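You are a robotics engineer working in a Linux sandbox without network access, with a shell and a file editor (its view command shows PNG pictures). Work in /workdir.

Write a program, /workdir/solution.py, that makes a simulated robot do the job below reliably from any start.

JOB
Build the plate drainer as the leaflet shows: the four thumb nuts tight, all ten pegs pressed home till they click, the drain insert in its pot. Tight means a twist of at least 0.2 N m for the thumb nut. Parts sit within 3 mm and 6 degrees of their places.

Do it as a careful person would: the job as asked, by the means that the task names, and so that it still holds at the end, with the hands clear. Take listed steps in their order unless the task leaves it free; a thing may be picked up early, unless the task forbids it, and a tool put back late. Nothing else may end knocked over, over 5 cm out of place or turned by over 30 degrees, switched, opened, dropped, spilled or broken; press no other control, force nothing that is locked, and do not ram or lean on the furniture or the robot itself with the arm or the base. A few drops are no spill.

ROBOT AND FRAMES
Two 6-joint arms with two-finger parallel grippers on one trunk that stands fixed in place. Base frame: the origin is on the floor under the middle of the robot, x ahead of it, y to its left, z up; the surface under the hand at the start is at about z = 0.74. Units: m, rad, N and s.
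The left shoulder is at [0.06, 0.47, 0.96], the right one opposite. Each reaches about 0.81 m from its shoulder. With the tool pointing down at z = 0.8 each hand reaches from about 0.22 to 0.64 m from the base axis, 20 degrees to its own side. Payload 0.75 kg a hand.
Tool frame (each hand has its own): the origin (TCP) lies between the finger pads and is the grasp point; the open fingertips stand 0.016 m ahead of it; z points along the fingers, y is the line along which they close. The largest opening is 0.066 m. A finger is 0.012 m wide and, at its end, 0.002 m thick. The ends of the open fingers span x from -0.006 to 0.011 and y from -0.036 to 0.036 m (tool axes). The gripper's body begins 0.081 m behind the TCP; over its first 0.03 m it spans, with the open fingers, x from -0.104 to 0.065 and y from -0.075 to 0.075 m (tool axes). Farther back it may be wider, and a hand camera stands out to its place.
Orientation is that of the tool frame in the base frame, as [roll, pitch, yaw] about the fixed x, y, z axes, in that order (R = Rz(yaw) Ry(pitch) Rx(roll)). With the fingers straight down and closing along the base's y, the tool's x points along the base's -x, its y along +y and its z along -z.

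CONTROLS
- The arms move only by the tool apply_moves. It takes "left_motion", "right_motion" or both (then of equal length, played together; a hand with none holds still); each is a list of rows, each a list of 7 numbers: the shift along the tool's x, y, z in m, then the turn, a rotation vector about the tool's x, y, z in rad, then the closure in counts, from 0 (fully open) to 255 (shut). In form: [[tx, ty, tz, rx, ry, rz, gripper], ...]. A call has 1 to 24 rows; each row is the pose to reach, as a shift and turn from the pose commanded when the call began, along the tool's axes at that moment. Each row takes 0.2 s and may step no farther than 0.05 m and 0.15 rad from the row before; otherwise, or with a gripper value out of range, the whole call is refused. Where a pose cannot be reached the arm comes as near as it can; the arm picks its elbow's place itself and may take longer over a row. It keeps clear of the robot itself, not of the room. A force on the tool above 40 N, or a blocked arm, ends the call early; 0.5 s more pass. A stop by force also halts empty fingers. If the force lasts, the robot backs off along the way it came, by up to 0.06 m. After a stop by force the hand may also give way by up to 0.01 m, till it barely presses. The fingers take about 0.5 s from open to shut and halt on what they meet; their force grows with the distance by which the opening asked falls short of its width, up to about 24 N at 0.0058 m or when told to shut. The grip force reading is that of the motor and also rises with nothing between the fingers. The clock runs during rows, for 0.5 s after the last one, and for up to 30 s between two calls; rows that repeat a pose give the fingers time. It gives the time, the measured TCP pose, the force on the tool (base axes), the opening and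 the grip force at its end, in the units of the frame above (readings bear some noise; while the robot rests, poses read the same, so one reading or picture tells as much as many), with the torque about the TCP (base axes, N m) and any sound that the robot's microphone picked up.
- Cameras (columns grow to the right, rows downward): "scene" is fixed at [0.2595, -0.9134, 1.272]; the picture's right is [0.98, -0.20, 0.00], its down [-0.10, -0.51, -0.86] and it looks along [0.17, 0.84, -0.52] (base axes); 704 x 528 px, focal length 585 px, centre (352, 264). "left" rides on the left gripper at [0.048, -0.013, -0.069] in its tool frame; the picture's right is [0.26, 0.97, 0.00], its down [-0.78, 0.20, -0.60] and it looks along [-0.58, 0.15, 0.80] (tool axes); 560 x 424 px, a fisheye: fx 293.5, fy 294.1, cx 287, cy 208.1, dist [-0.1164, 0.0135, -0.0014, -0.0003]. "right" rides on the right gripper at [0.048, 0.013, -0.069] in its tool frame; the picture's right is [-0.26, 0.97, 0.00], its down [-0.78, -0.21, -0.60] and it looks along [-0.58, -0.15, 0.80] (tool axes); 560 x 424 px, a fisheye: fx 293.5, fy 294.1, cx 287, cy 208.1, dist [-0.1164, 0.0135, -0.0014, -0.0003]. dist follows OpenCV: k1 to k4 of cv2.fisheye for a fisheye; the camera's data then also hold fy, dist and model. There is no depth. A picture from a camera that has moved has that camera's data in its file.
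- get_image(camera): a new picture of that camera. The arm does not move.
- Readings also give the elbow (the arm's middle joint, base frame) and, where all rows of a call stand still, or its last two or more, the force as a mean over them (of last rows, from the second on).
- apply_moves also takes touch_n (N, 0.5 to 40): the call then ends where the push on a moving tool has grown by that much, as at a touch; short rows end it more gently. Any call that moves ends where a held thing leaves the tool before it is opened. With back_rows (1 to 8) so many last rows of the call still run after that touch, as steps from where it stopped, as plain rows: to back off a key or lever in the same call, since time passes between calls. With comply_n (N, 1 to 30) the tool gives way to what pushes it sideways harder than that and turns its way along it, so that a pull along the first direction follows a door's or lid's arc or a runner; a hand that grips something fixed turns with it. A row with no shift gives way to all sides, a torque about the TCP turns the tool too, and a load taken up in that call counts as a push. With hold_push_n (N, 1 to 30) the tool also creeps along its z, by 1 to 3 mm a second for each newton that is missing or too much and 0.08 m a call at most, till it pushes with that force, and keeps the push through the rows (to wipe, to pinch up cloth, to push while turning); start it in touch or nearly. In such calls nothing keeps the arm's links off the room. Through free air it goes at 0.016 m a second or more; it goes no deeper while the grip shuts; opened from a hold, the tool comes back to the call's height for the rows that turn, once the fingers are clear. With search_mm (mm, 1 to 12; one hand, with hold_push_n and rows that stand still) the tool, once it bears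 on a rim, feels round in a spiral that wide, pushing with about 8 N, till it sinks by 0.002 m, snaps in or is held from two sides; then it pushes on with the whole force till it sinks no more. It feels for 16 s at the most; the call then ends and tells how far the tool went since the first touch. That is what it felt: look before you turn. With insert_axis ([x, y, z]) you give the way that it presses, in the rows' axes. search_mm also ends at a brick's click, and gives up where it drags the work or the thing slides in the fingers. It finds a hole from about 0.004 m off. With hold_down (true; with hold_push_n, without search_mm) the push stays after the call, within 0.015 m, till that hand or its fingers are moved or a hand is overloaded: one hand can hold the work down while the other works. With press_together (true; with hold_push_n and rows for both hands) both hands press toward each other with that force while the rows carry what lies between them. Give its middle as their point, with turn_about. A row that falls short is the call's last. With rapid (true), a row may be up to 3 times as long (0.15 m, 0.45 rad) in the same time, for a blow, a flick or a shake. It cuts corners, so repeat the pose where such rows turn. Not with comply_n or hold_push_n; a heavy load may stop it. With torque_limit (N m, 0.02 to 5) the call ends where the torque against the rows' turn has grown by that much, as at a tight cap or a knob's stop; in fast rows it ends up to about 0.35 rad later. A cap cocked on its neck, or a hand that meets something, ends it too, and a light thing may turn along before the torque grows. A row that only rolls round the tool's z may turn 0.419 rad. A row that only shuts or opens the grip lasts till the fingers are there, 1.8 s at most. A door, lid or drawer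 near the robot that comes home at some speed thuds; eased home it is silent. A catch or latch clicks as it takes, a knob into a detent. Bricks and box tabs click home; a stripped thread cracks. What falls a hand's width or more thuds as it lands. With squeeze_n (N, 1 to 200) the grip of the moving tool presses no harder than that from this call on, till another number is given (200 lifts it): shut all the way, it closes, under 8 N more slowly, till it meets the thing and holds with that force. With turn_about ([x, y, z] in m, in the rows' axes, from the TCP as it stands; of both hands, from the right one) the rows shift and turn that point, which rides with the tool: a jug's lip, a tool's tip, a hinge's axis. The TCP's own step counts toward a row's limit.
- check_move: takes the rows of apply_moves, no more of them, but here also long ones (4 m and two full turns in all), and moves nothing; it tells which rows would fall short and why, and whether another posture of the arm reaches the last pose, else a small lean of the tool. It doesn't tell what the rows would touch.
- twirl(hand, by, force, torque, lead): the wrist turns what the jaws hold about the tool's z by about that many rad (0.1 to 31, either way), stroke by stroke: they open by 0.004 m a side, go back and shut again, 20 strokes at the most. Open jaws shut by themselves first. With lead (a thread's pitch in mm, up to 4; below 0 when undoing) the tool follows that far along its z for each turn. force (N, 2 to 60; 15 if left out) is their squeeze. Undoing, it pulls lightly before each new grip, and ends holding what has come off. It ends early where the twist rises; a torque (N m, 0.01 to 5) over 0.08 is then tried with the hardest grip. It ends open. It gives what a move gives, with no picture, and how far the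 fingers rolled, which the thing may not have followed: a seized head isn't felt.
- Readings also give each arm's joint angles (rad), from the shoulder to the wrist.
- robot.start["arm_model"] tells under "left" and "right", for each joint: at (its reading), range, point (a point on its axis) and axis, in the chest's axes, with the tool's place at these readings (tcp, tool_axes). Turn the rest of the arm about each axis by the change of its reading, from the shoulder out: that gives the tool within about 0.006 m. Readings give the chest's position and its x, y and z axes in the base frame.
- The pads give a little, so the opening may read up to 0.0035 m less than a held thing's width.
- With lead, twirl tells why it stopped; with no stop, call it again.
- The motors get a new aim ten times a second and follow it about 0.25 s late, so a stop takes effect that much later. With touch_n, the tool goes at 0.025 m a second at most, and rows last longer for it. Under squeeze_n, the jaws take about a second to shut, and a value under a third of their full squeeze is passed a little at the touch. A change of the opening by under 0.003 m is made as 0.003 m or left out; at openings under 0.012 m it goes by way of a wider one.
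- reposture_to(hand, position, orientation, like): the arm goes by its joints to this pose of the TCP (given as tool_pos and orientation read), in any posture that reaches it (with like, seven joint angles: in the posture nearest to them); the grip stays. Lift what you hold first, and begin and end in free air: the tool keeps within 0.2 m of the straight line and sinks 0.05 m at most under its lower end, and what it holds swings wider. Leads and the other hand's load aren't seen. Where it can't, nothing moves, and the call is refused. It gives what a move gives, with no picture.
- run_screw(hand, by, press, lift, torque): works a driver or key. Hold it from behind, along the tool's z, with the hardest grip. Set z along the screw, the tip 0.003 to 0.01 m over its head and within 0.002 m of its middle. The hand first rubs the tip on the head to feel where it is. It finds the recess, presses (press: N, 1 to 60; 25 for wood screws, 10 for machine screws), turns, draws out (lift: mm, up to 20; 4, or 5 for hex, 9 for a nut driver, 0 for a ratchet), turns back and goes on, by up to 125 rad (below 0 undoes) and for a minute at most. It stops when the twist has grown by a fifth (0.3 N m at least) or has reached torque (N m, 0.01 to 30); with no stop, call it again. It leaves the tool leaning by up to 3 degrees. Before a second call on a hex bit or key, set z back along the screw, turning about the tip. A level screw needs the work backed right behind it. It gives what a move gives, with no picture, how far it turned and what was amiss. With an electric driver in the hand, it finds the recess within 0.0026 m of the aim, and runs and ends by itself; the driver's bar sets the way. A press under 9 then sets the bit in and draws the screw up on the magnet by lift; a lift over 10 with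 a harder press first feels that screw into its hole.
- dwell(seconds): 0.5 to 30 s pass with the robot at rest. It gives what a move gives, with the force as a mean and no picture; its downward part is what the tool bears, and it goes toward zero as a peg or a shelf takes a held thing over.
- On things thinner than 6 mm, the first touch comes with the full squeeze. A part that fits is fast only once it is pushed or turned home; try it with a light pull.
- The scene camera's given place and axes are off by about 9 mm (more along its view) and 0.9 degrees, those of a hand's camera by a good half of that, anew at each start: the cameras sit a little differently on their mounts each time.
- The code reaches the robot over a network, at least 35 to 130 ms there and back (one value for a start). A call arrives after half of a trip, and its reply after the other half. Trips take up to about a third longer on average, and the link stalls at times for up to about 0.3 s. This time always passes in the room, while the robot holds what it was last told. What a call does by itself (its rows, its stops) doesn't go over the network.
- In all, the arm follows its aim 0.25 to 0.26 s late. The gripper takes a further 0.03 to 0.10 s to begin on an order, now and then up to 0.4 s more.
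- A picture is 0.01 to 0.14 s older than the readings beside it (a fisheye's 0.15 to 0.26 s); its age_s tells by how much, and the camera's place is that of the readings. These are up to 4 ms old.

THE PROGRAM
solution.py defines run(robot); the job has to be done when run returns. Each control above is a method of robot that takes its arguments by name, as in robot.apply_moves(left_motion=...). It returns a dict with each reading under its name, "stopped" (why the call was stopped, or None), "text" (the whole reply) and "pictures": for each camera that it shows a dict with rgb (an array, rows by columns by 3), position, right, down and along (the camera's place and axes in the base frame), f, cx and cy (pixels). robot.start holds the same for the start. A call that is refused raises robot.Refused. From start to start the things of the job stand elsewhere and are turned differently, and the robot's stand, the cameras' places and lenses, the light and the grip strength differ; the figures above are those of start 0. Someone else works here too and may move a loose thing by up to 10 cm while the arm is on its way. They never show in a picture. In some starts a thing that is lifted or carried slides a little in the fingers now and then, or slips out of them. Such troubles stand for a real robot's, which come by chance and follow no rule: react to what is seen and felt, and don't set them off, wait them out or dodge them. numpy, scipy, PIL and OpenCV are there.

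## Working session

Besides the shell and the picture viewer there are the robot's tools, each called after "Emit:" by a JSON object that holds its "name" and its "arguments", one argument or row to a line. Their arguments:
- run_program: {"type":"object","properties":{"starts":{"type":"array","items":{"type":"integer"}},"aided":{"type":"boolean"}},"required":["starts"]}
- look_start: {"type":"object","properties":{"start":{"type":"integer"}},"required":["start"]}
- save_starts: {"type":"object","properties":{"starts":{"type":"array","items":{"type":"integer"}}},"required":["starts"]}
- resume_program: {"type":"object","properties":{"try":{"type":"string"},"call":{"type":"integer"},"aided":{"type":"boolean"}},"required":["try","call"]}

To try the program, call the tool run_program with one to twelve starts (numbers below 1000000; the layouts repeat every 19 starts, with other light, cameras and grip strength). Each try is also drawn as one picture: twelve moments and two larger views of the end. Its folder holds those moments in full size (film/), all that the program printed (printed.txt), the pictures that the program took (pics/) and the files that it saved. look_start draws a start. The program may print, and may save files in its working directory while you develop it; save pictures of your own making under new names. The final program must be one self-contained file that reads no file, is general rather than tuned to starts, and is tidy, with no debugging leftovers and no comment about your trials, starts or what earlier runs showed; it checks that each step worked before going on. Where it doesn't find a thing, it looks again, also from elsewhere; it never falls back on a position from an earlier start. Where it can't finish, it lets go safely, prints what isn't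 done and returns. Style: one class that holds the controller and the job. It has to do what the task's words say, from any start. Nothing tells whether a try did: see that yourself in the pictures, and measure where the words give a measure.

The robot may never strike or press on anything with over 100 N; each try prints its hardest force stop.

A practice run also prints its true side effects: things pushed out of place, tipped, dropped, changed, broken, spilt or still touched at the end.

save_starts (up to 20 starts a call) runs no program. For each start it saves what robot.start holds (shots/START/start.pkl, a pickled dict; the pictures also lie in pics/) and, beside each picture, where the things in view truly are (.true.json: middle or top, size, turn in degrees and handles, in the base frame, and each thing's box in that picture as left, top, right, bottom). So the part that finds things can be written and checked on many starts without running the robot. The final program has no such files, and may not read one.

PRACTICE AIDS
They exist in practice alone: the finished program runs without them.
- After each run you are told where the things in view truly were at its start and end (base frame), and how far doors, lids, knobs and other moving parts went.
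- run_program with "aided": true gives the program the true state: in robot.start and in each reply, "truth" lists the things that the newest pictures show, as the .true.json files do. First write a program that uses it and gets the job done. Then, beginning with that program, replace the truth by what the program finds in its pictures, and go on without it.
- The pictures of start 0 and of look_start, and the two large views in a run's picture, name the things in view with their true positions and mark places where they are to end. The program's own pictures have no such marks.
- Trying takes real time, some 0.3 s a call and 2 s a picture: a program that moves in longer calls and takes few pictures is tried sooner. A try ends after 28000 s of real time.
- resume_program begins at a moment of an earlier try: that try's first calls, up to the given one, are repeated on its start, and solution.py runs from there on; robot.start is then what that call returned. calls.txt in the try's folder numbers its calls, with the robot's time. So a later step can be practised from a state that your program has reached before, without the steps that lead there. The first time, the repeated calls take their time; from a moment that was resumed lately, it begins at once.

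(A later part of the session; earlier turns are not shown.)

```bash
cd /workdir; sed -n 1,330p src/f_job.py
```

```text
# ---------------------------------------------------------------- the job

# The left hand's poses for the survey: x, y, z, yaw and tilt in degrees. The right mirrors them.
SURVEY = [(0.27, 0.15, 1.03, 0, 0), (0.40, 0.15, 1.00, 0, 0), (0.50, 0.15, 0.92, -20, 15),
          (0.42, 0.15, 0.90, -75, 25), (0.42, 0.19, 0.93, -140, 10), (0.42, 0.36, 0.97, -70, 10),
          (0.56, 0.40, 1.00, 0, 10), (0.56, 0.30, 0.98, 60, 0), (0.47, 0.15, 0.93, 80, -15),
          (0.47, 0.17, 0.93, 130, -28), (0.36, 0.30, 0.93, 20, 0), (0.42, 0.42, 1.02, 0, 0),
          (0.28, 0.40, 1.03, 0, 0)]
COUNTS = {"pot": 1, "peg": 10, "nut": 4, "rail": 2, "bearer": 2, "insert": 1, "board": 2}

# How far each joint stays from its aim while its angle falls, rests or rises: of itself,
# and per metre of the lever on which the hand's weight pulls at it.
LAG = np.array([[2.4, 0.7, 6.2, 2.0, 4.0, 3.3], [0, -2.8, -0.5, 0, 0.2, 0],
                [-2.6, -6.4, -7.2, -2.0, -3.6, -3.8]]) / 1000
SAG = np.array([[0, shoulder, 0.021, 0.075, 0.06, 0] for shoulder in (0.091, 0.057, 0.022)])
STIFFNESS = np.array([100.0, 250.0, 230.0, 40.0, 130.0, 10.0])
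DEAD = np.array([1.0, 1.2, 2.0, 3.0, 3.0, 3.0]) / 1000
ROLL_LIMIT = 2.85

# Where a part is tried on its seat, each time after a fresh look: outward from the shoulder, and across.
PECKS = np.array([(0, 0), (0, 0), (-0.7, 0), (0.7, 0), (0, 0.7), (0, -0.7), (0, 0), (-1.4, 0), (1.4, 0),
                  (0, 1.4), (0, -1.4), (-2.2, 0), (2.2, 0), (0, 0)]) / 1000


def seats():
    """Where each part goes on the base, in the leaflet's order, and how deep it sinks to get there."""
    def seat(name, kind, u, v, z, depth, yaw=0.0):
        return Record(name=name, kind=kind, pose=shift(u, v, z) @ spin(z=yaw), depth=depth)

    (left, far), (right, near) = STUDS[0], STUDS[3]
    middle, rows = (left + right) / 2, (("far", far), ("near", near))
    sides = (("right", right), ("left", left))
    return ([seat(f"{side} bearer", "bearer", u, 0, 0.014, 0.042, np.pi / 2) for side, u in sides]
            + [seat(f"{row} rail", "rail", middle, v, 0.031, 0.026) for row, v in rows]
            + [seat(f"{row} {side} nut", "nut", u, v, 0.047, 0.008) for side, u in sides for row, v in rows]
            + [seat(f"peg {number} of the {row} row", "peg", middle + u, v, 0.069, 0.0135)
               for row, v in rows for number, u in enumerate(PEG_HOLES, 1)]
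            + [seat("pot", "pot", RING, 0, 0.046, 0.011), seat("insert", "insert", RING, 0, 0.059, 0.077)])


def raised(pose, height):
    return shift(z=height) @ pose


def between(start, goals, step, turn):
    """Evenly spaced poses along straight lines through the goals."""
    path = []
    for goal in goals:
        whole = gap(start, goal)
        count = int(max(size(whole[:3]) / step, size(whole[3:]) / turn)) + 1
        path += [nudged(start, whole * (index + 1) / count) for index in range(count)]
        start = goal
    return path


def eased(start, path):
    """A path with a gentle start and a gentle end."""
    path = [nudged(start, gap(start, path[0]) * 0.35)] + path
    return path[:-1] + [nudged(path[-2], gap(*path[-2:]) * share) for share in (0.6, 0.88, 1)]


def outside_base(pose, points):
    """How far points lie outside the footprint of a base that stands at a pose."""
    return (np.abs(carry(inverse(pose), points)[..., :2]) - (0.1675, 0.085)).max(-1)


class DrainerJob:
    """Controls both arms and builds the drainer."""

    def __init__(self, robot):
        self.robot = robot
        self.arms = [Record(name=name, side=side, shoulder=shift(0.06, side * 0.47, 0.96),
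                            root=shift(0.06, side * 0.47, 0.96), offsets=np.zeros(6), mount=None,
                            learned=np.zeros((3, 6)), opening=0.066, held=None, in_step=False)
                     for name, side in (("left", 1), ("right", -1))]
        self.things, self.open_seats = [], seats()
        self.base = self.edge = self.allowed = None
        self.ground = np.full(GRID_X.shape, TABLE + 0.13)
        self.heard = ""
        self.read(robot.start)

    # ------------------------------------------------------------ moving

    def read(self, reply):
        self.heard += str(reply.get("heard", ""))
        for arm in self.arms:
            axes = Rotation.from_euler("xyz", reply[arm.name + "_orientation"]).as_matrix()
            arm.reading = frame(reply[arm.name + "_tool_pos"], axes)
            arm.joints = backward(inverse(arm.shoulder) @ arm.reading)[0][0]
            arm.pose = arm.root @ forward(arm.joints + arm.offsets)[0]
            arm.width = reply[arm.name + "_grip_width"]
            arm.twist = -np.dot(reply[arm.name + "_ft_torque"], arm.pose[:3, 2])
            if arm.held:
                arm.held.pose = arm.pose @ arm.in_hand
        return reply

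    def reposture(self, arm, pose):
        """Goes to a pose by the joints, after which the commanded pose is known exactly."""
        joints = backward(inverse(arm.root) @ pose)[0][0] - arm.offsets
        arm.command = arm.shoulder @ forward(joints - self.lag(arm, joints, np.ones(6, int)))[0]
        arm.in_step = True
        self.read(self.robot.reposture_to(
            hand=arm.name, position=arm.command[:3, 3].tolist(),
            orientation=Rotation.from_matrix(arm.command[:3, :3]).as_euler("xyz").tolist()))

    def play(self, rows, **options):
        """Plays rows of six numbers per arm. Tells whether they all ran.

        Here and below, an InterruptedError names a part that is no longer where it was thought to be.
        """
        motions = {}
        for arm, steps in rows:
            counts = round(255 * (1 - arm.opening / 0.066))
            motions[arm.name + "_motion"] = [[*map(float, step), counts] for step in steps]
        reply = self.read(self.robot.apply_moves(**motions, **options))
        done = not reply["stopped"] and "short by" not in reply["text"]
        for arm, steps in rows:
            arm.command = arm.command @ twist(steps[-1]) if done else arm.reading
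        for arm in self.arms:
            arm.in_step &= done
            if arm.held and arm.width < arm.hold.width - 0.0055:
                thing, arm.held = arm.held, None
                raise InterruptedError(thing)
        return done

    def send(self, plans):
        """Takes each arm through its commanded poses, in as many calls as that needs."""
        paths = [(arm, between(arm.command, commands, 0.049, 0.148)) for arm, commands in plans]
        count = max(len(path) for _, path in paths)
        paths = [(arm, path + path[-1:] * (count - len(path))) for arm, path in paths]
        return all(self.play([(arm, [gap(np.eye(4), inverse(arm.command) @ pose)
                                     for pose in path[first:first + 20]]) for arm, path in paths])
                   for first in range(0, count, 20))

    @staticmethod
    def lag(arm, joints, way):
        """How far the joints will stay from their aims, each falling (0), resting (1) or rising (2)."""
        levers = -leverage(joints, shift(z=-0.1))[2]
        return (LAG + arm.learned + SAG * levers)[way, np.arange(6)]

    def learn(self, arm, gain):
        """Takes over a share of the lag that was not foreseen in a move through free air."""
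        aim = backward(inverse(arm.shoulder) @ arm.command)[0][0]
        error = np.clip(arm.joints - aim - self.lag(arm, arm.joints, arm.way), -0.006, 0.006)
        arm.learned[arm.way, np.arange(6)] += gain * error * (arm.way != 1)
        arm.learned[1] = (arm.learned[0] + arm.learned[2]) / 2

    def steer(self, arm, poses, push=0.0):
        """The commands that make a soft arm pass through true poses and end with a downward push."""
        passed, arm.way, aims = arm.joints, np.ones(6, int), []
        for joints in backward(inverse(arm.root) @ np.array(poses))[0] - arm.offsets:
            moved = np.abs(joints - passed) > DEAD
            arm.way = np.where(moved, np.where(joints > passed, 2, 0), arm.way)
            passed = np.where(moved, joints, passed)
            aims.append(joints - self.lag(arm, joints, arm.way))
        if push:
            aims[-1] = aims[-1] - push * leverage(joints, np.eye(4))[2] / STIFFNESS
        return list(arm.shoulder @ forward(aims))

    def move(self, arm, goals, step=0.01, push=0.0, wait=1):
        """Moves the tool along straight lines."""
        path = between(arm.pose, goals, step, 0.135)
        commands = self.steer(arm, eased(arm.pose, path) if step > 0.02 else path, push)
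        return self.send([(arm, commands + commands[-1:] * wait)])

    def jog(self, arm, turn, rows=1, brace=0.0):
        """Turns some joints by so much. Friction holds the others, which may be braced for a push."""
        arm.way = 1 + np.sign(turn).astype(int)
        steps = arm.joints + np.outer(np.r_[1:rows + 1, rows] / rows, turn)
        steps[-2:] -= brace * (turn == 0) * leverage(arm.joints, arm.in_hand)[2] / STIFFNESS
        return self.send([(arm, list(arm.shoulder @ forward(steps - self.lag(arm, steps[-1], arm.way))))])

    def bow(self, arm, depth, brace=0.0):
        """Lowers or raises the held part by the shoulder alone, which keeps closest to its line."""
        shoulder = -depth / leverage(arm.joints, arm.in_hand)[2, 1]
        return self.jog(arm, np.eye(6)[1] * shoulder, int(abs(depth) / 0.005) + 1, brace)

    def move_both(self, paths):
        plans = [(arm, self.steer(arm, path)) for arm, path in zip(self.arms, paths)]
        return self.send([(arm, commands + commands[-1:]) for arm, commands in plans])

    def settle(self, arm, goal, within):
        """Moves to a pose in free air, and corrects what is left over."""
        for _ in range(3):
            if not self.move(arm, [goal]):
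                break
            self.learn(arm, 0.2)
            if size(arm.pose[:2, 3] - goal[:2, 3]) < within:
                break

    def grip(self, arm, opening):
        """Sets the fingers, with the arm at ease where it is."""
        arm.opening = min(opening, 0.066)
        return self.send([(arm, self.steer(arm, [arm.pose]))]) and self.fingers_there(arm)

    def fingers_there(self, arm):
        if arm.opening and abs(arm.width - arm.opening) > 0.004:
            return self.play([(arm, [np.zeros(6)])])
        return True

    def land(self, without=None):
        return relief(self.ground, [thing for thing in self.things if thing is not without])

    def travel(self, arm, goal):
        """Goes to a tool pose over everything on the way, once the other arm has made room."""
        other = self.arms[arm is self.arms[0]]
        if size(other.pose[:2, 3] - other.root[:2, 3]) > 0.3:
            self.park(other)
        return self.cross(arm, goal)

    def cross(self, arm, goal):
        if not arm.in_step:
            self.reposture(arm, arm.pose)
        points = [BODY, fingers(max(arm.width, arm.opening))[::3]]
        if arm.held:
            points.append(carry(arm.in_hand, SKINS[arm.held.kind][::5]))
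        return self.move(arm, route(arm, goal, self.land(arm.held), np.vstack(points)), step=0.044)

    def park(self, arm):
        self.cross(arm, frame((0.29, arm.side * 0.42, 1.02), pointing(0)))

    # ------------------------------------------------------------ seeing

    def picture(self, arm):
        picture = self.robot.get_image(camera=arm.name)["pictures"][arm.name]
        rgb = cv2.GaussianBlur(picture["rgb"].astype(np.float32), (0, 0), 0.7)
        lens = {key: picture[key] for key in ("f", "fy", "cx", "cy", "dist")}
        rows, columns = np.indices(rgb.shape[:2])
        inside = np.hypot(columns - lens["cx"], rows - lens["cy"]) < 0.945 * lens["f"]
        blank = np.where(np.pad(inside[2:-2, 2:-2], 2), -9, 9).astype(np.float32)
        given = frame(picture["position"], squared([picture[key] for key in ("right", "down", "along")]))
        return Record(arm=arm, lens=lens, rgb=rgb, blank=blank, given=given, reading=arm.reading, width=arm.width)

    @staticmethod
    def register(view):
        """Works out where a view's camera truly was, and what the fingers hide in it."""
        arm = view.arm
        view.joints = backward(inverse(arm.shoulder) @ view.given @ inverse(arm.given_mount))[0][0]
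        view.camera = arm.root @ forward(view.joints + arm.offsets)[0] @ arm.mount
        view.hand = view.blank.copy()
        for part in finger_shape(view.width):
            paint(view.hand, view.lens, inverse(arm.mount), part, 9, 3)
        view.cover = view.hand
        return view

    def look(self, arm):
        return self.register(self.picture(arm))

    def survey(self, swerve):
        """Pictures of the whole table from both hands."""
        def pose(arm, x, y, z, yaw, tilt):
            return frame((x, arm.side * y, z), pointing(arm.side * np.radians(yaw + swerve), np.radians(tilt)))

        for arm in self.arms[::-1]:
            self.reposture(arm, pose(arm, *SURVEY[0]))
        views = []
        for stop in SURVEY:
            self.move_both([between(arm.pose, [pose(arm, *stop)], 0.04, 0.135) for arm in self.arms])
            views += [self.picture(arm) for arm in self.arms]
        return views

    def calibrate(self, views):
        """Finds the base, and the errors of both arms and their cameras from how they see it."""
        for arm in self.arms:
            own = [view for view in views if view.arm is arm]
            given = np.mean([inverse(view.reading) @ view.given for view in own], 0)
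            arm.given_mount = frame(given[:3, 3], squared(given[:3, :3].T))
            arm.fingers = find_fingers(own, arm.given_mount)
            arm.mount = inverse(arm.fingers) @ arm.given_mount
        base, near = None, [view for view in views if abs(view.reading[1, 3]) < 0.38]
        wide, narrow = ([0.015] * 3 + [0.05] * 3, (20, 12, 6, 4)), ([0.004] * 3 + [0.015] * 3, (10, 6, 4))
        for manner, enough in ((wide, 0.68), (wide, 0.64), (narrow, 0.6)):
            sightings = []
            for view in map(self.register, near):
                if base is None:
                    guesses = spot_base(view, frame((0.52, 0, TABLE), rot(-UP * np.pi / 2)), 0.14, 0.4)
                else:
                    guesses = [shift(x, y) @ base for x, y in AROUND * 0.018 * (manner is wide)]
                result = best_fit(SHAPES["base"], guesses, [view], *manner, enough=enough + 0.05 * (manner is wide))
                if result.score > enough and result.count > 120:
                    sightings.append((view, result))
            if not sightings:
                return
            base = self.adjust(sightings)
        for view in views:
            self.register(view)
        if all(sum(view.arm is arm for view, _ in sightings) > 2 for arm in self.arms):
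            self.base = Record(kind="base", pose=base, seat=None)

    def adjust(self, sightings):
        """Fits joint offsets, camera mounts and shoulder places so that all sightings of the base agree."""
        middle = np.median([result.pose for _, result in sightings], 0)
        start = frame((*middle[:2, 3], TABLE), rot(UP * heading(middle[:, 0])))
        doubt = np.r_[0.02, 0.012, 0.015, 0.05, 0.04, 0.05, [0.006] * 3, [0.008] * 3, [0.003] * 6]
        weights = []
        for view, result in sightings:
            swing = lever(result.pose[:3, 3] - view.camera[:3, 3]) * ([0.0004] * 3 + [0.0015] * 3)
            weights.append(np.linalg.cholesky(np.linalg.inv(np.linalg.inv(result.info) + swing @ swing.T)).T)

        def misfit(values):
            base, misses = nudged(start, np.r_[values[36:38], 0, 0, 0, values[38]]), []
            for arm, own in zip(self.arms, values[:36].reshape(2, 18)):
                arm.offsets, arm.root = own[:6], arm.shoulder @ twist(own[12:])
                arm.mount = inverse(twist(own[6:12])) @ arm.given_mount
                misses += [own / doubt, gap(twist(own[6:12]), arm.fingers) / [7e-4, 7e-4, 1e-3, 3e-3, 4e-3, 3e-3]]
            tools = forward([view.joints + view.arm.offsets for view, _ in sightings])
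            for (view, result), tool, weight in zip(sightings, tools, weights):
                camera = view.arm.root @ tool @ view.arm.mount
                misses.append(weight @ gap(result.pose, view.camera @ inverse(camera) @ base))
            return np.concatenate(misses)

        values = np.concatenate([np.r_[arm.offsets, gap(np.eye(4), arm.fingers), np.zeros(6)]
                                 for arm in self.arms] + [np.zeros(3)])
        for loss in ("soft_l1", "cauchy"):
            values = least_squares(misfit, values, x_scale=0.01, loss=loss, f_scale=1.5, ftol=1e-4).x
        misfit(values)
        return nudged(start, np.r_[values[36:38], 0, 0, 0, values[38]])

    def take_stock(self, views):
        """Finds the parts, and maps the table with what stands fixed on and about it."""
        self.things = [self.base]
        for kind, count in COUNTS.items():
            self.things += discover(kind, count, views, self.things, 0.4)
        pegs = [thing.pose[:3, 3] for thing in self.of_kind("peg")]
        middle = np.median(pegs, 0)[1] + 0.305 if pegs else 0.0
        self.edge, slope, foot = table_bounds(views, middle)
        ahead, aside = GRID_X - self.edge, GRID_Y - middle
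        leaflet = np.clip(1.9 * (GRID_X - foot - slope * GRID_Y + 0.003), 0, 0.26) * (np.abs(aside) < 0.225)
```

```bash
cd /workdir; sed -n 330,600p src/f_job.py
```

```text
        leaflet = np.clip(1.9 * (GRID_X - foot - slope * GRID_Y + 0.003), 0, 0.26) * (np.abs(aside) < 0.225)
        basket = 0.15 * ((ahead > 0.265) & (aside < -0.49))
        stand = 0.1 * (GRID_X < 0.195)
        holders = np.zeros(GRID_X.shape)
        for x, y, _ in pegs:
            holders[(np.abs(GRID_X - x) < 0.013) & (np.abs(GRID_Y - y) < 0.024)] = 0.034
        self.ground = TABLE + np.maximum.reduce([leaflet, basket, stand, holders])
        self.allowed = (ahead > 0.015) & (ahead < 0.45) & (np.abs(aside) < 0.58) & (self.ground == TABLE)

    def of_kind(self, kind):
        return [thing for thing in self.things if thing.kind == kind]

    def sight(self, thing, view, doubt, reaches=(10, 6, 4)):
        """Fits a known thing anew in a view."""
        cover_up(view, [other for other in self.things if other is not thing and other.kind != "board"])
        return fit(SHAPES[thing.kind], thing.pose, [view], doubt, reaches)

    def sight_base(self, view):
        """The base's pose as this view has it. What lies on the base is moved along with it."""
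        result = self.sight(self.base, view, [0.003, 0.003, 0.0018, 0.005, 0.005, 0.02], (14, 8, 4))
        if result.score < 0.6:
            view.cover = view.hand
            guesses = [self.base.pose] + spot_base(view, self.base.pose, 0.11, 0.4) * (not view.arm.held)
            cover_up(view, [thing for thing in self.things if thing.kind in HOLDS])
            others = [fit(SHAPES["base"], guess, [view], [0.01, 0.01, 0.002, 0.01, 0.01, 0.05], (24, 12, 6, 4))
                      for guess in guesses]
            result = max([result] + [other for other in others if other.count > 100], key=lambda some: some.score)
            if result.score < 0.5:
                return None
        self.shift_base(result.pose)
        return result.pose

    def shift_base(self, pose):
        old, pose = self.base.pose, frame((*pose[:2, 3], TABLE), rot(UP * heading(pose[:, 0])))
        for thing in self.things:
            if outside_base(old, thing.pose[:3, 3]) < 0 and all(thing is not arm.held for arm in self.arms):
                thing.pose = pose @ inverse(old) @ thing.pose
        self.base.pose = pose

    def sight_loose(self, thing, view):
        """Checks that a loose part lies where it was, and refines its pose."""
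        tilt = 0.015 if lean(thing.pose) < 0.03 else 0.06
        result = self.sight(thing, view, [0.003, 0.003, 0.0015, tilt, tilt, 0.04], (14, 8, 4))
        if result.score < 0.38 or result.count < 20:
            raise InterruptedError(thing)
        thing.pose = result.pose

    def sight_held(self, arm, view, foot=False):
        """Refines where the held part lies in the hand. Tells whether it was seen there.

        A peg swivels easily between the pads, so its foot is looked for along the whole swing.
        """
        own = [Record(lens=view.lens, rgb=view.rgb, cover=view.hand, camera=arm.mount)]
        parts, doubt = SHAPES[arm.held.kind], [0.002, 0.0007, 0.002, 0.02, 0.05, 0.02]
        pads = np.array([0.003, 0, 0.008])
        best = None
        for x, z, pitch in [(0, 0, 0)] + list(product((-0.004, 0.004), (0, 0.006), (-0.12, 0.12))):
            result = fit(parts, shift(x, 0, z) @ spin(y=pitch) @ arm.in_hand, own, doubt, (16, 8, 4), pads)
            if best is None or result.score > best.score + 0.03:
                best = result
            if best.score > 0.6:
                break
        seen = best.score > 0.3
        if foot and seen:
            best = max((fit(parts + [FOOT], frame(pads) @ spin(y=pitch) @ frame(-pads) @ best.pose, own, doubt,
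                            about=pads) for pitch in np.arange(-0.4, 0.41, 0.05)), key=lambda result: result.score)
            seen = best.scores[-1] > 0.33
        if seen:
            arm.in_hand = best.pose
            arm.held.pose = arm.pose @ arm.in_hand
        return seen

    def look_round(self, place):
        """Pictures of a place from three sides."""
        arm = min(self.arms, key=lambda arm: size(place[:2] - arm.root[:2, 3]))
        outward = place[:2] - arm.root[:2, 3]
        over = arm.root[:2, 3] + unit(outward) * np.clip(size(outward), 0.25, 0.57)
        land, views = self.land(), []
        arm.opening = 0.066
        for turn in (-1.5, 0, 1.5):
            poses = np.array([frame((*over, z), pointing(heading(outward) + turn, 0.2, heading(outward)))
                              for z in (0.9, 0.94, 0.98, 1.02)])
            clear = clearance(land.wide, poses, np.r_[BODY, fingers(0.066)]) > 0.03
            self.travel(arm, poses[np.argmax(clear) if clear.any() else -1])
            views.append(self.look(arm))
        return views

    def search(self, kind, last_seen):
        """Looks for a part of a kind that is not accounted for: where it last was, then everywhere."""
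        places = [np.array([self.edge + ahead, y]) for ahead in (0.1, 0.27) for y in (-0.45, -0.15, 0.15, 0.45)]
        views = []
        for place in [last_seen[:2]] + sorted(places, key=lambda place: size(place - last_seen[:2])):
            views += self.look_round(place)
            self.sight_base(views[-2])
            found = discover(kind, 1, views[-9:], self.things, 0.56)
            if found:
                break
        else:
            found = discover(kind, 1, views, self.things, 0.4)
        if not found:
            raise LookupError(f"a {kind} was not found")
        self.things += found

    def persist(self, step, *arguments):
        """Tries a step. If a part goes astray in it, that part is looked for and the step counts as failed."""
        try:
            return step(*arguments)
        except InterruptedError as astray:
            thing, = astray.args
        self.things = [other for other in self.things if other is not thing]
        self.search(thing.kind, thing.pose[:3, 3])
        return False

    # ------------------------------------------------------------ handling

    def pick(self, thing, way):
        """Takes a part up, after a look from close by."""
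        arm = way.arm
        arm.opening = 0.066 if thing.kind != "peg" else 0.05
        self.travel(arm, raised(thing.pose @ way.tool, 0.042))
        self.sight_loose(thing, self.look(arm))
        tool = thing.pose @ way.tool
        arm.opening = way.grip.opening
        self.settle(arm, raised(tool, 0.03), 0.0015)
        if not (self.move(arm, [tool], step=0.012) and self.grip(arm, 0)
                and abs(arm.width - way.grip.width + 0.0015) < 0.0045):
            self.let_go(arm, way.grip.opening)
            raise InterruptedError(thing)
        slip = carry(inverse(arm.pose), tool[:3, 3]) * [1, 0, 1]
        arm.held, arm.hold, arm.in_hand = thing, way.grip, shift(*slip) @ way.held
        self.move(arm, [raised(arm.pose, 0.04 if thing.kind == "peg" else 0.025)], step=0.008)

    def let_go(self, arm, opening):
        """Opens the fingers and draws them back."""
        arm.held = None
        self.grip(arm, opening)
        if not arm.in_step:
            self.reposture(arm, arm.pose)
        back = arm.pose @ shift(z=-0.015)
        self.move(arm, [back, raised(back, 0.03)], step=0.015)

    def put_down(self, arm, released, rested):
        """Sets the held part down at a pose, and sees how it has come to rest."""
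        thing = arm.held
        tool = released @ inverse(arm.in_hand)
        self.travel(arm, raised(tool, 0.025))
        self.sight_held(arm, self.look(arm))
        pose = resting(thing.kind, released[:3, 3], tool[:3, :3] @ arm.in_hand[:3, :3],
                       underside(thing.kind, released))
        self.move(arm, [pose @ inverse(arm.in_hand)], step=0.008)
        thing.pose = frame((*thing.pose[:2, 3], rested[2, 3]), rested[:3, :3])
        self.let_go(arm, arm.hold.width + 0.016)
        self.sight_loose(thing, self.look(arm))

    def best_staging(self, thing, takes, ends, keep_out=False):
        """The best of the promising ways to put a part down that pass a full check."""
        land, passed = self.land(thing), []
        for plan in staging(self.arms, thing, takes, ends, land, self.allowed & ~np.bool_(keep_out))[:1500]:
            take = plan.take
            if any(size(plan.rested[:3, 3] - other.rested[:3, 3]) < 0.01 and other.total < np.inf for other in passed):
                continue
            tool = raised(plan.released @ inverse(take.held), 0.004 * bool(take.arm.held))
            plan.total = plan.cost + cheapest(take.arm, tool[None], take.grip.width + 0.016, land)[0]
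            if plan.total < np.inf:
                then = ways(self.arms, thing.kind, plan.rested, land, lambda arm: ends[arm.name], True)
                plan.total += then[0].cost if then else 30 if plan.direct else 0
                passed.append(plan)
                if len(passed) == 8:
                    break
        return min(passed, key=lambda plan: plan.total, default=None)

    def restage(self, thing, ends, keep_out=False):
        """Moves a part to a better place, and rights it as far as one grip allows."""
        takes = ways(self.arms, thing.kind, thing.pose, self.land(), lambda arm: GRIPS[thing.kind], True)
        plan = self.best_staging(thing, takes, ends, keep_out) if takes else None
        if plan is None:
            raise InterruptedError(thing)
        self.pick(thing, plan.take)
        self.put_down(plan.take.arm, plan.released, plan.rested)

    def set_aside(self, arm, ends):
        """Puts the held part down where it can be taken afresh."""
        take = Record(arm=arm, grip=arm.hold, held=arm.in_hand, cost=0.0)
        plan = self.best_staging(arm.held, [take], ends)
        if plan is None:
            raise LookupError(f"no room to put a {arm.held.kind} down")
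        self.put_down(arm, plan.released, plan.rested)

    # ------------------------------------------------------------ drawing the base near

    def work_place(self):
        """Where the base is in reach of both upright hands: at the table's edge, between the boards."""
        boards = np.vstack([carry(board.pose, SKINS["board"][::7]) for board in self.of_kind("board")] + [UP * 9 + 9])
        poses = [frame((max(self.edge + 0.09, 0.38), y, TABLE), rot(-UP * np.pi / 2))
                 for y in np.arange(-0.06, 0.06, 0.002)]
        return max(poses, key=lambda pose: min(outside_base(pose, boards).min(), 0.008)
                   - 0.2 * abs(pose[1, 3] + 0.015))

    def bring_base(self):
        """Clears the way, and slides the base to the work place."""
        goal = self.work_place()
        for _ in range(16):
            miss = gap(self.base.pose, goal)
            if size(miss[:2]) < 0.008 and abs(miss[5]) < 0.05:
                return
            path = [self.base.pose] + between(self.base.pose, [goal], 0.02, 0.04)
            margins = [(min(outside_base(pose, carry(thing.pose, SKINS[thing.kind][::5])).min() for pose in path), thing)
                       for thing in self.things if thing.kind in HOLDS and thing.kind != "peg"]
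            margin, nearest = min(margins, key=lambda pair: pair[0])
            holds = margin > 0.006 and self.rim_holds(path)
            if holds:
                self.drag(goal, holds)
                continue
            if margin > 0.006:
                nearest = min(margins, key=lambda pair: pair[0] - 0.08 * (pair[1].kind in ("pot", "insert")))[1]
            grid = np.dstack([GRID_X, GRID_Y, GRID_X])
            sweep = np.min([outside_base(pose, grid) for pose in path], 0)
            seat = next(seat for seat in self.open_seats if seat.kind == nearest.kind)
            ends = endings(self.arms, seat.kind, goal @ seat.pose, relief(self.ground, []))
            self.persist(self.restage, nearest, ends, sweep < (0.12 if nearest.kind in ("pot", "insert") else 0.025))
        raise LookupError("the base could not be drawn near")

    def rim_holds(self, path):
        """For each arm, a tool pose on its own half of the base's near rim that is free all along a path."""
        holds, land = [], self.land(self.base)
        for arm in self.arms:
            tools = np.array([shift(-arm.side * u, -0.083, 0.0105) @ spin(z=end) @ spin(y=tilt) @ frame(axes=DOWN)
                              @ shift(-0.004, 0, -0.0145)
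                              for u in np.arange(0.09, 0.145, 0.01) for end in (0, np.pi)
                              for tilt in (0, 0.15, -0.15, 0.3, -0.3, -0.45)])
            cost = np.array([0 if (arm.side * carry(tool, BODY)[:, 0]).max() < -0.018 else np.inf for tool in tools])
            for pose in path[::2] + path[-1:]:
                free = ((clearance(land.wide, pose @ tools, BODY) > 0.008)
                        & (clearance(land.tight, pose @ tools, fingers(0.02)[::2]) > 0))
                cost = np.maximum(cost, np.where(free, strain(arm, pose @ tools), np.inf))
            if cost.min() == np.inf:
                return None
            holds.append(tools[cost.argmin()])
        return holds

    def drag(self, goal, holds):
        """Slides the base by its near rim, with one hand toward each end."""
        for arm, hold in zip(self.arms, holds):
            arm.opening = 0.05
            self.cross(arm, raised(self.base.pose @ hold, 0.05))
        for arm, hold in zip(self.arms, holds):
            expected = self.base.pose
            seen = self.sight_base(self.look(arm))
            if seen is None or size(gap(expected, seen)[:2]) > 0.012:
                self.let_go_both()
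                return self.find_base()
            arm.opening = 0.02
            self.settle(arm, raised(seen @ hold, 0.02), 0.002)
            self.move(arm, [seen @ hold], step=0.008)
        for arm in self.arms:
            self.grip(arm, 0)
        path = between(self.base.pose, [goal], 0.012, 0.03)
        self.move_both([[pose @ inverse(self.base.pose) @ arm.pose for pose in path] for arm in self.arms])
        self.shift_base(goal)
        self.let_go_both()
        return self.find_base()

    def let_go_both(self):
        for arm in self.arms:
            self.grip(arm, max(arm.opening, 0.02))
        self.move_both([between(arm.pose, [raised(arm.pose, 0.07)], 0.02, 0.1) for arm in self.arms])

    def find_base(self):
        if all(self.sight_base(self.look(arm)) is None for arm in self.arms):
            if all(self.sight_base(view) is None for view in self.look_round(self.base.pose[:3, 3])):
                raise LookupError("the base was lost from sight")
```

```bash
cd /workdir; cat src/g_fit.py
```

```text
    # ------------------------------------------------------------ starting parts on their seats

    def aim(self, seat, view):
        """A seat's pose as a view has it, from the thing that receives the new part."""
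        base = self.sight_base(view)
        goal = (self.base.pose if base is None else base) @ seat.pose
        hosts = self.of_kind({"nut": "rail", "peg": "rail", "insert": "pot"}.get(seat.kind))
        host = min((thing for thing in hosts if thing.seat), default=None,
                   key=lambda thing: size(thing.seat.pose[:3, 3] - seat.pose[:3, 3]))
        cover_up(view, [thing for thing in self.things if thing is not host and thing.kind in HOLDS])
        if host:
            guess = goal @ inverse(seat.pose) @ host.seat.pose
            best = max((fit(SHAPES[host.kind], raised(guess, height), [view], [0.002] * 3 + [0.008] * 3, (8, 4, 4),
                            carry(goal, [0, 0, -0.03])) for height in (0, 0.002, -0.002)), key=lambda some: some.score)
            if best.score > 0.45 and best.count > 40:
                base = best.pose @ inverse(host.seat.pose)
                goal = base @ seat.pose
                if host.kind == "rail":
                    self.shift_base(base)
        if seat.kind == "nut":
            stud = fit(SHAPES["stud"], goal, [view], [0.0007, 0.0007, 0.0001, 0.001, 0.001, 0.001], (6, 4))
            goal = stud.pose if stud.score > 0.4 and stud.count > 4 else goal
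        return None if base is None else goal

    def tool_for(self, arm, goal, near):
        """The tool pose, nearest to a given one, that puts the held part at a goal."""
        kind, part = arm.held.kind, near @ arm.in_hand
        if kind == "nut":
            axes = rot(np.cross(near[:3, 2], -UP)) @ near[:3, :3]
            return frame(goal[:3, 3] - axes @ arm.in_hand[:3, 3], axes)
        if kind in ROUND:
            axes = Rotation.align_vectors([goal[:3, 2]], [part[:3, 2]])[0].as_matrix() @ part[:3, :3]
            return frame(goal[:3, 3], axes) @ inverse(arm.in_hand)
        return goal @ spin(z=np.pi * (goal[:3, 0] @ part[:3, 0] < 0)) @ inverse(arm.in_hand)

    def aside(self, seat):
        """The shift toward the base's middle from which a bar does not hide its studs."""
        across = seat.pose[:3, 1] * np.sign(seat.pose[:3, 1] @ seat.pose[:3, 3])
        return frame(-0.035 * (seat.kind not in ROUND) * self.base.pose[:3, :3] @ across)

    def line_up(self, arm, seat, tool, touched):
        """Brings the held part over its seat. Gives the tool pose that would seat it, as seen from there.

        A picture leaves some doubt along the line of sight; where the part has touched, that is settled.
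        """
        for _ in range(4):
            hover = self.aside(seat) @ raised(tool, seat.depth + (0.007 if seat.kind == "peg" else 0.011))
            miss = gap(arm.pose, hover)
            if size(miss[:2]) > 0.005 or abs(miss[2]) > 0.004 or size(miss[3:]) > 0.035:
                self.move(arm, [raised(arm.pose, max(miss[2], 0)), hover], step=0.008)
            view = self.look(arm)
            goal = self.aim(seat, view) if self.sight_held(arm, view, seat.kind == "peg") else None
            if goal is None:
                self.move(arm, [raised(arm.pose, 0.008)])
                continue
            if touched is not None and seat.kind in ROUND:
                line = carry(goal @ sole(seat.kind), UP * seat.depth) - view.camera[:3, 3]
                error = (touched @ arm.in_hand)[2, 3] - goal[2, 3] - seat.depth
                goal = frame(line / line[2] * np.clip(error, -0.003, 0.003)) @ goal
            tool, earlier = self.tool_for(arm, goal, tool), tool
            miss = gap(earlier, tool)
            if backward(inverse(arm.root) @ tool)[1][0] > 0.597:
                break
            if size(miss[:2]) < 0.005 and size(miss[3:]) < 0.05:
                if seat.kind not in ROUND:
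                    self.move(arm, [raised(tool, seat.depth + 0.008)])
                return tool
        return None

    def trim(self, arm, tool, point, with_roll):
        """Sets waist and wrist so that a bow takes a point of the hand to where a tool pose has it."""
        joints, axes = [0, 1, 4] + [5] * with_roll, [0, 1, 2] + [5] * with_roll
        for _ in range(5):
            slopes = (leverage(arm.joints, point) * np.c_[[1, 1, 1, 0, 0, 0.1]])[np.ix_(axes, joints)]
            miss = (gap(arm.pose @ point, tool @ point) * [1, 1, 1, 0, 0, 0.1])[axes]
            turn = np.zeros(6)
            turn[joints] = np.linalg.solve(slopes.T @ slopes + 1e-4 * np.eye(len(joints)), slopes.T @ miss)
            turn[joints] *= np.abs(turn[joints]) * size(slopes.T) > 0.0006
            turn[1] = 0
            if not turn.any() or not self.jog(arm, turn):
                break
            self.learn(arm, 0.25)

    def enter(self, arm, seat, tool, out, across):
        """Tries the held part on its seat, a little off its aim. Tells whether it found its way in."""
        outward = unit((tool[:3, 3] - arm.root[:3, 3]) * [1, 1, 0])
        mouth = frame(out * outward + across * np.cross(UP, outward)) @ raised(tool, seat.depth)
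        self.trim(arm, mouth, arm.in_hand @ sole(seat.kind), seat.kind not in ROUND)
        self.bow(arm, 0.005 - self.inside(arm, seat, tool), 2)
        for count in range(5 * (seat.kind == "peg")):
            before = self.inside(arm, seat, tool)
            self.bow(arm, 0.008 + 0.0012 * count, 4 + count)
            if not min(before + 0.0005, 0.003) < self.inside(arm, seat, tool) < 0.0072:
                break
        return self.inside(arm, seat, tool) > {"nut": 0.001, "peg": 0.0055}.get(seat.kind, 0.0025)

    @staticmethod
    def inside(arm, seat, tool):
        """How far the held part is below the mouth of its seat."""
        return (tool @ arm.in_hand)[2, 3] + seat.depth - arm.held.pose[2, 3]

    def wiggle(self, arm):
        """Circles the held part in a small spiral, by the wrist alone."""
        angles = np.arange(1, 13) * 2 * np.pi / 5.6
        radii = np.linspace(0.001, 0.003, 12) / size(arm.in_hand[:3, 3] + UP * HAND)
        centre = arm.command
        self.send([(arm, [centre @ shift(z=-HAND) @ spin(r * np.cos(a), r * np.sin(a)) @ shift(z=HAND)
                          for r, a in zip(radii, angles)] + [centre])])

    def sink(self, arm, tool):
        """Slides a part that has found its way in down to a tool pose. Tells whether it got there."""
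        for _ in range(3 + int((arm.pose[2, 3] - tool[2, 3]) / 0.012)):
            height = max(tool[2, 3] - 0.002, arm.pose[2, 3] - 0.014)
            self.move(arm, [frame((*arm.pose[:2, 3], height), tool[:3, :3])], step=0.005)
            if arm.pose[2, 3] > height + 0.0045:
                self.wiggle(arm)
            if arm.pose[2, 3] < tool[2, 3] + 0.0025:
                return True
        return False

    def lodge(self, arm, seat, tool):
        """Gets a part that has found its way in so far that it can be let go. Tells whether it was."""
        thing, goal = arm.held, self.base.pose @ seat.pose
        if seat.kind == "nut":
            arm.held, thing.pose = None, raised(goal, 0.005)
            self.stroke(arm, 0.41)
            return True
        if seat.kind == "peg":
            depth = (tool @ arm.in_hand)[2, 3] + seat.depth
            sunk = self.sight_held(arm, self.look(arm)) and thing.pose[2, 3] < depth - 0.0045
        else:
            sunk = self.sink(arm, tool)
        if sunk:
            thing.pose = raised(goal, thing.pose[2, 3] - goal[2, 3])
            self.let_go(arm, arm.hold.width + 0.012)
        return sunk

    def fit_in(self, arm, seat, ends):
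        """Brings the held part to its seat and starts it there, or else puts it down."""
        goal = self.base.pose @ seat.pose
        tools = goal @ TURNINGS[seat.kind] @ inverse(arm.in_hand)
        cost, index = cheapest(arm, tools, arm.hold.width + 0.002, self.land(arm.held))
        tool = self.tool_for(arm, goal, tools[index])
        if cost < np.inf:
            self.travel(arm, self.aside(seat) @ raised(tool, seat.depth + 0.024))
            touched = None
            for offset in PECKS:
                tool = self.line_up(arm, seat, tool, touched)
                if tool is None:
                    break
                self.heard = ""
                if self.enter(arm, seat, tool, *offset) and self.lodge(arm, seat, tool):
                    return
                depth = self.inside(arm, seat, tool)
                touched = arm.pose if depth < 0.0025 else None
                if depth > 0.004:
                    self.move(arm, [raised(arm.pose, depth + 0.008)], step=0.006)
                else:
                    self.bow(arm, -depth - 0.008)
        self.set_aside(arm, ends)

    def fetch(self, seat, stuck):
        """Takes the handiest loose part of its kind to a seat, or else to a place where it is handier."""
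        kind, land = seat.kind, self.land()
        loose = sorted(stuck or [thing for thing in self.of_kind(kind) if not thing.seat],
                       key=lambda thing: size(thing.pose[:2, 3] - self.base.pose[:2, 3]))
        if not loose:
            return self.search(kind, self.base.pose[:3, 3])
        ends = endings(self.arms, kind, self.base.pose @ seat.pose, land)
        options = [(way, thing) for thing in loose[:4]
                   for way in ways(self.arms, kind, thing.pose, land, lambda arm: ends[arm.name], True)[:1]]
        if not options:
            return self.restage(min(loose, key=lambda thing: lean(thing.pose)), ends)
        way, thing = min(options, key=lambda option: option[0].cost)
        self.pick(thing, way)
        return self.fit_in(way.arm, seat, ends)

    # ------------------------------------------------------------ making parts fast

    def standing(self, arm, thing, seat):
        """Looks how high over its seat a part stands."""
        view = self.look(arm)
        goal = self.aim(seat, view)
        if goal is not None:
            cover_up(view, [other for other in self.things if other is not thing and other.kind in HOLDS])
            tilt = 0.005 if seat.kind == "nut" else 0.02
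            best = max((fit(SHAPES[seat.kind], raised(goal, height), [view], [0.001, 0.001, 0.002, tilt, tilt, 0.01])
                        for height in np.arange(0, seat.depth, 0.004)), key=lambda result: result.score)
            if best.score > 0.38 and size(best.pose[:2, 3] - goal[:2, 3]) < 0.004:
                thing.pose = best.pose
                return best.pose[2, 3] - goal[2, 3]
        self.move(arm, [raised(arm.pose, 0.03)])
        raise InterruptedError(thing)

    def hand_over(self, thing, opening):
        """The arm that is over a part, or is brought there."""
        place = thing.pose[:3, 3]
        arm = min(self.arms, key=lambda arm: size(arm.pose[:2, 3] - place[:2]))
        if size(arm.pose[:2, 3] - place[:2]) > 0.04:
            arm = min(self.arms, key=lambda arm: size(arm.root[:2, 3] - place[:2]))
            arm.opening = opening
            top = carry(thing.pose, SKINS[thing.kind])[:, 2].max()
            self.travel(arm, frame((*place[:2], top + 0.04), pointing(heading(place - arm.root[:3, 3]))))
        return arm

    def roll(self, arm, angle, step=0.41, lead=0.0, **options):
        count = int(abs(angle) / step) + 1
        return self.play([(arm, np.outer(np.arange(1, count + 1) / count, [0, 0, lead * angle, 0, 0, angle]))],
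                         **options)

    def stroke(self, arm, step):
        """Turns the nut in the fingers as far as the wrist goes. Tells whether it became tight."""
        for _ in range(10):
            room = ROLL_LIMIT - arm.joints[5]
            if room < 0.1 or arm.width < 0.021:
                break
            free = self.roll(arm, min(room, 20 * step), step, THREAD / (2 * np.pi), torque_limit=0.14)
            if (not free or arm.twist > 0.16) and self.tighten(arm):
                return True
        if arm.width < 0.021:
            self.move(arm, [raised(arm.pose, 0.025)])
        return False

    def tighten(self, arm):
        """Turns on in small steps while the nut resists, bearing down so that the base stays put."""
        twists = []
        while len(twists) < 14 and arm.joints[5] < ROLL_LIMIT + 0.05 and arm.width > 0.021:
            self.move(arm, [arm.pose @ spin(z=0.085)], push=5)
            twists.append(arm.twist)
            if len(twists) > 1 and max(twists[-2:]) < 0.12:
                break
            if sum(twist > 0.3 for twist in twists) > 1 or sum(twist > 0.26 for twist in twists) > 5:
                return True
        return False

    def screw(self, nut, seat):
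        """Runs a nut down its stud, with a fresh look and grip for each stroke, till it is tight."""
        arm = self.hand_over(nut, 0.046)
        for _ in range(16):
            self.grip(arm, 0.046)
            self.roll(arm, -ROLL_LIMIT - arm.joints[5])
            left = self.standing(arm, nut, seat)
            axes = rot(np.cross(arm.pose[:3, 2], -UP)) @ arm.pose[:3, :3]
            tool = frame(nut.pose[:3, 3] + UP * max(0.007, 0.0105 - left), axes) @ shift(-0.002, -0.0012)
            self.settle(arm, tool, 0.0015)
            self.grip(arm, 0)
            if self.stroke(arm, 0.41 if left > 0.002 else 0.15):
                self.let_go(arm, 0.04)
                return self.standing(arm, nut, seat) < 0.0025
        self.let_go(arm, 0.04)
        return False

    def pressing(self, peg):
        """The arm and the tool pose with which shut fingertips touch the top of a peg's cap."""
        dome, land, options = carry(peg.pose, [0, 0, 0.0365]), self.land(peg), []
        for arm in self.arms:
            outward = heading(dome - arm.root[:3, 3])
            turns_and_tilts = np.array(list(product((0, 0.5, -0.5, 1.5, -1.5), (0, 0.1, 0.2, 0.3))))
            tools = np.array([frame(dome, pointing(outward + turn, tilt, outward)) @ shift(-0.004, 0, -0.0218)
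                              for turn, tilt in turns_and_tilts])
            cost, index = cheapest(arm, tools, 0.004, land, np.abs(turns_and_tilts) @ (0.2, 4))
            options.append((cost + 2 * (size(arm.pose[:2, 3] - dome[:2]) > 0.06), arm, tools[index]))
        return min(options, key=lambda option: option[0])[1:]

    def press(self, peg, seat):
        """Pushes a peg down by its cap, ever harder, till it clicks."""
        for attempt in range(3):
            arm, tool = self.pressing(peg)
            arm.opening = 0.036
            self.travel(arm, raised(tool, 0.022))
            left = self.standing(arm, peg, seat)
            if left < (0.007 if self.clicked() else 0.002 if attempt else -1):
                return True
            tool = frame(carry(peg.pose, [0, 0, 0.0365]), tool[:3, :3]) @ shift(-0.004, 0, -0.0218)
            self.grip(arm, 0)
            self.settle(arm, raised(tool, 0.005), 0.0012)
            for push in (3, 9, 14, 19, 24, 29):
                height = min(arm.pose[2, 3] - 0.002, tool[2, 3] - left + 0.003)
                self.move(arm, [frame((*tool[:2, 3], height), tool[:3, :3])], step=0.004, push=push, wait=2)
                if self.clicked() or arm.pose[2, 3] < tool[2, 3] - left - 0.006:
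                    break
            self.move(arm, [raised(arm.pose, 0.02)])
            peg.pose = self.base.pose @ seat.pose
        return False

    def clicked(self):
        return "snap" in self.heard or "click" in self.heard

    def check(self, thing, seat):
        """Sees that a part which only has to lie in its place does so."""
        return self.standing(self.hand_over(thing, 0.05), thing, seat) < 0.003

    def install(self, seat):
        """Fills one seat."""
        make_fast = {"nut": self.screw, "peg": self.press}.get(seat.kind, self.check)
        failures = 0
        for _ in range(14):
            goal = self.base.pose @ seat.pose
            started = [thing for thing in self.of_kind(seat.kind)
                       if size(thing.pose[:2, 3] - goal[:2, 3]) < 0.005 and lean(thing.pose) < 0.1]
            if not started or failures == 2:
                self.persist(self.fetch, seat, started)
                failures = 0
            elif self.persist(make_fast, started[0], seat):
                started[0].pose, started[0].seat = self.base.pose @ seat.pose, seat
                return
            else:
                failures += 1
        raise LookupError(f"the {seat.name} could not be fitted")

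    def prepare(self):
        """Surveys the table, from other angles too if need be, and takes stock of it."""
        views = []
        for swerve in (0, -20):
            views += self.survey(swerve)
            self.calibrate(views)
            if self.base:
                self.read(self.robot.dwell(seconds=0.5))
                return self.take_stock(views)
        raise LookupError("the drainer's base was not found")

    def run(self):
        try:
            self.prepare()
            self.bring_base()
            while self.open_seats:
                self.install(self.open_seats[0])
                self.open_seats.pop(0)
        except (LookupError, self.robot.Refused) as trouble:
            print(f"Stopped: {trouble}. Not done:", ", ".join(seat.name for seat in self.open_seats))
        for arm in self.arms:
            self.park(arm)


def run(robot):
    DrainerJob(robot).run()
```

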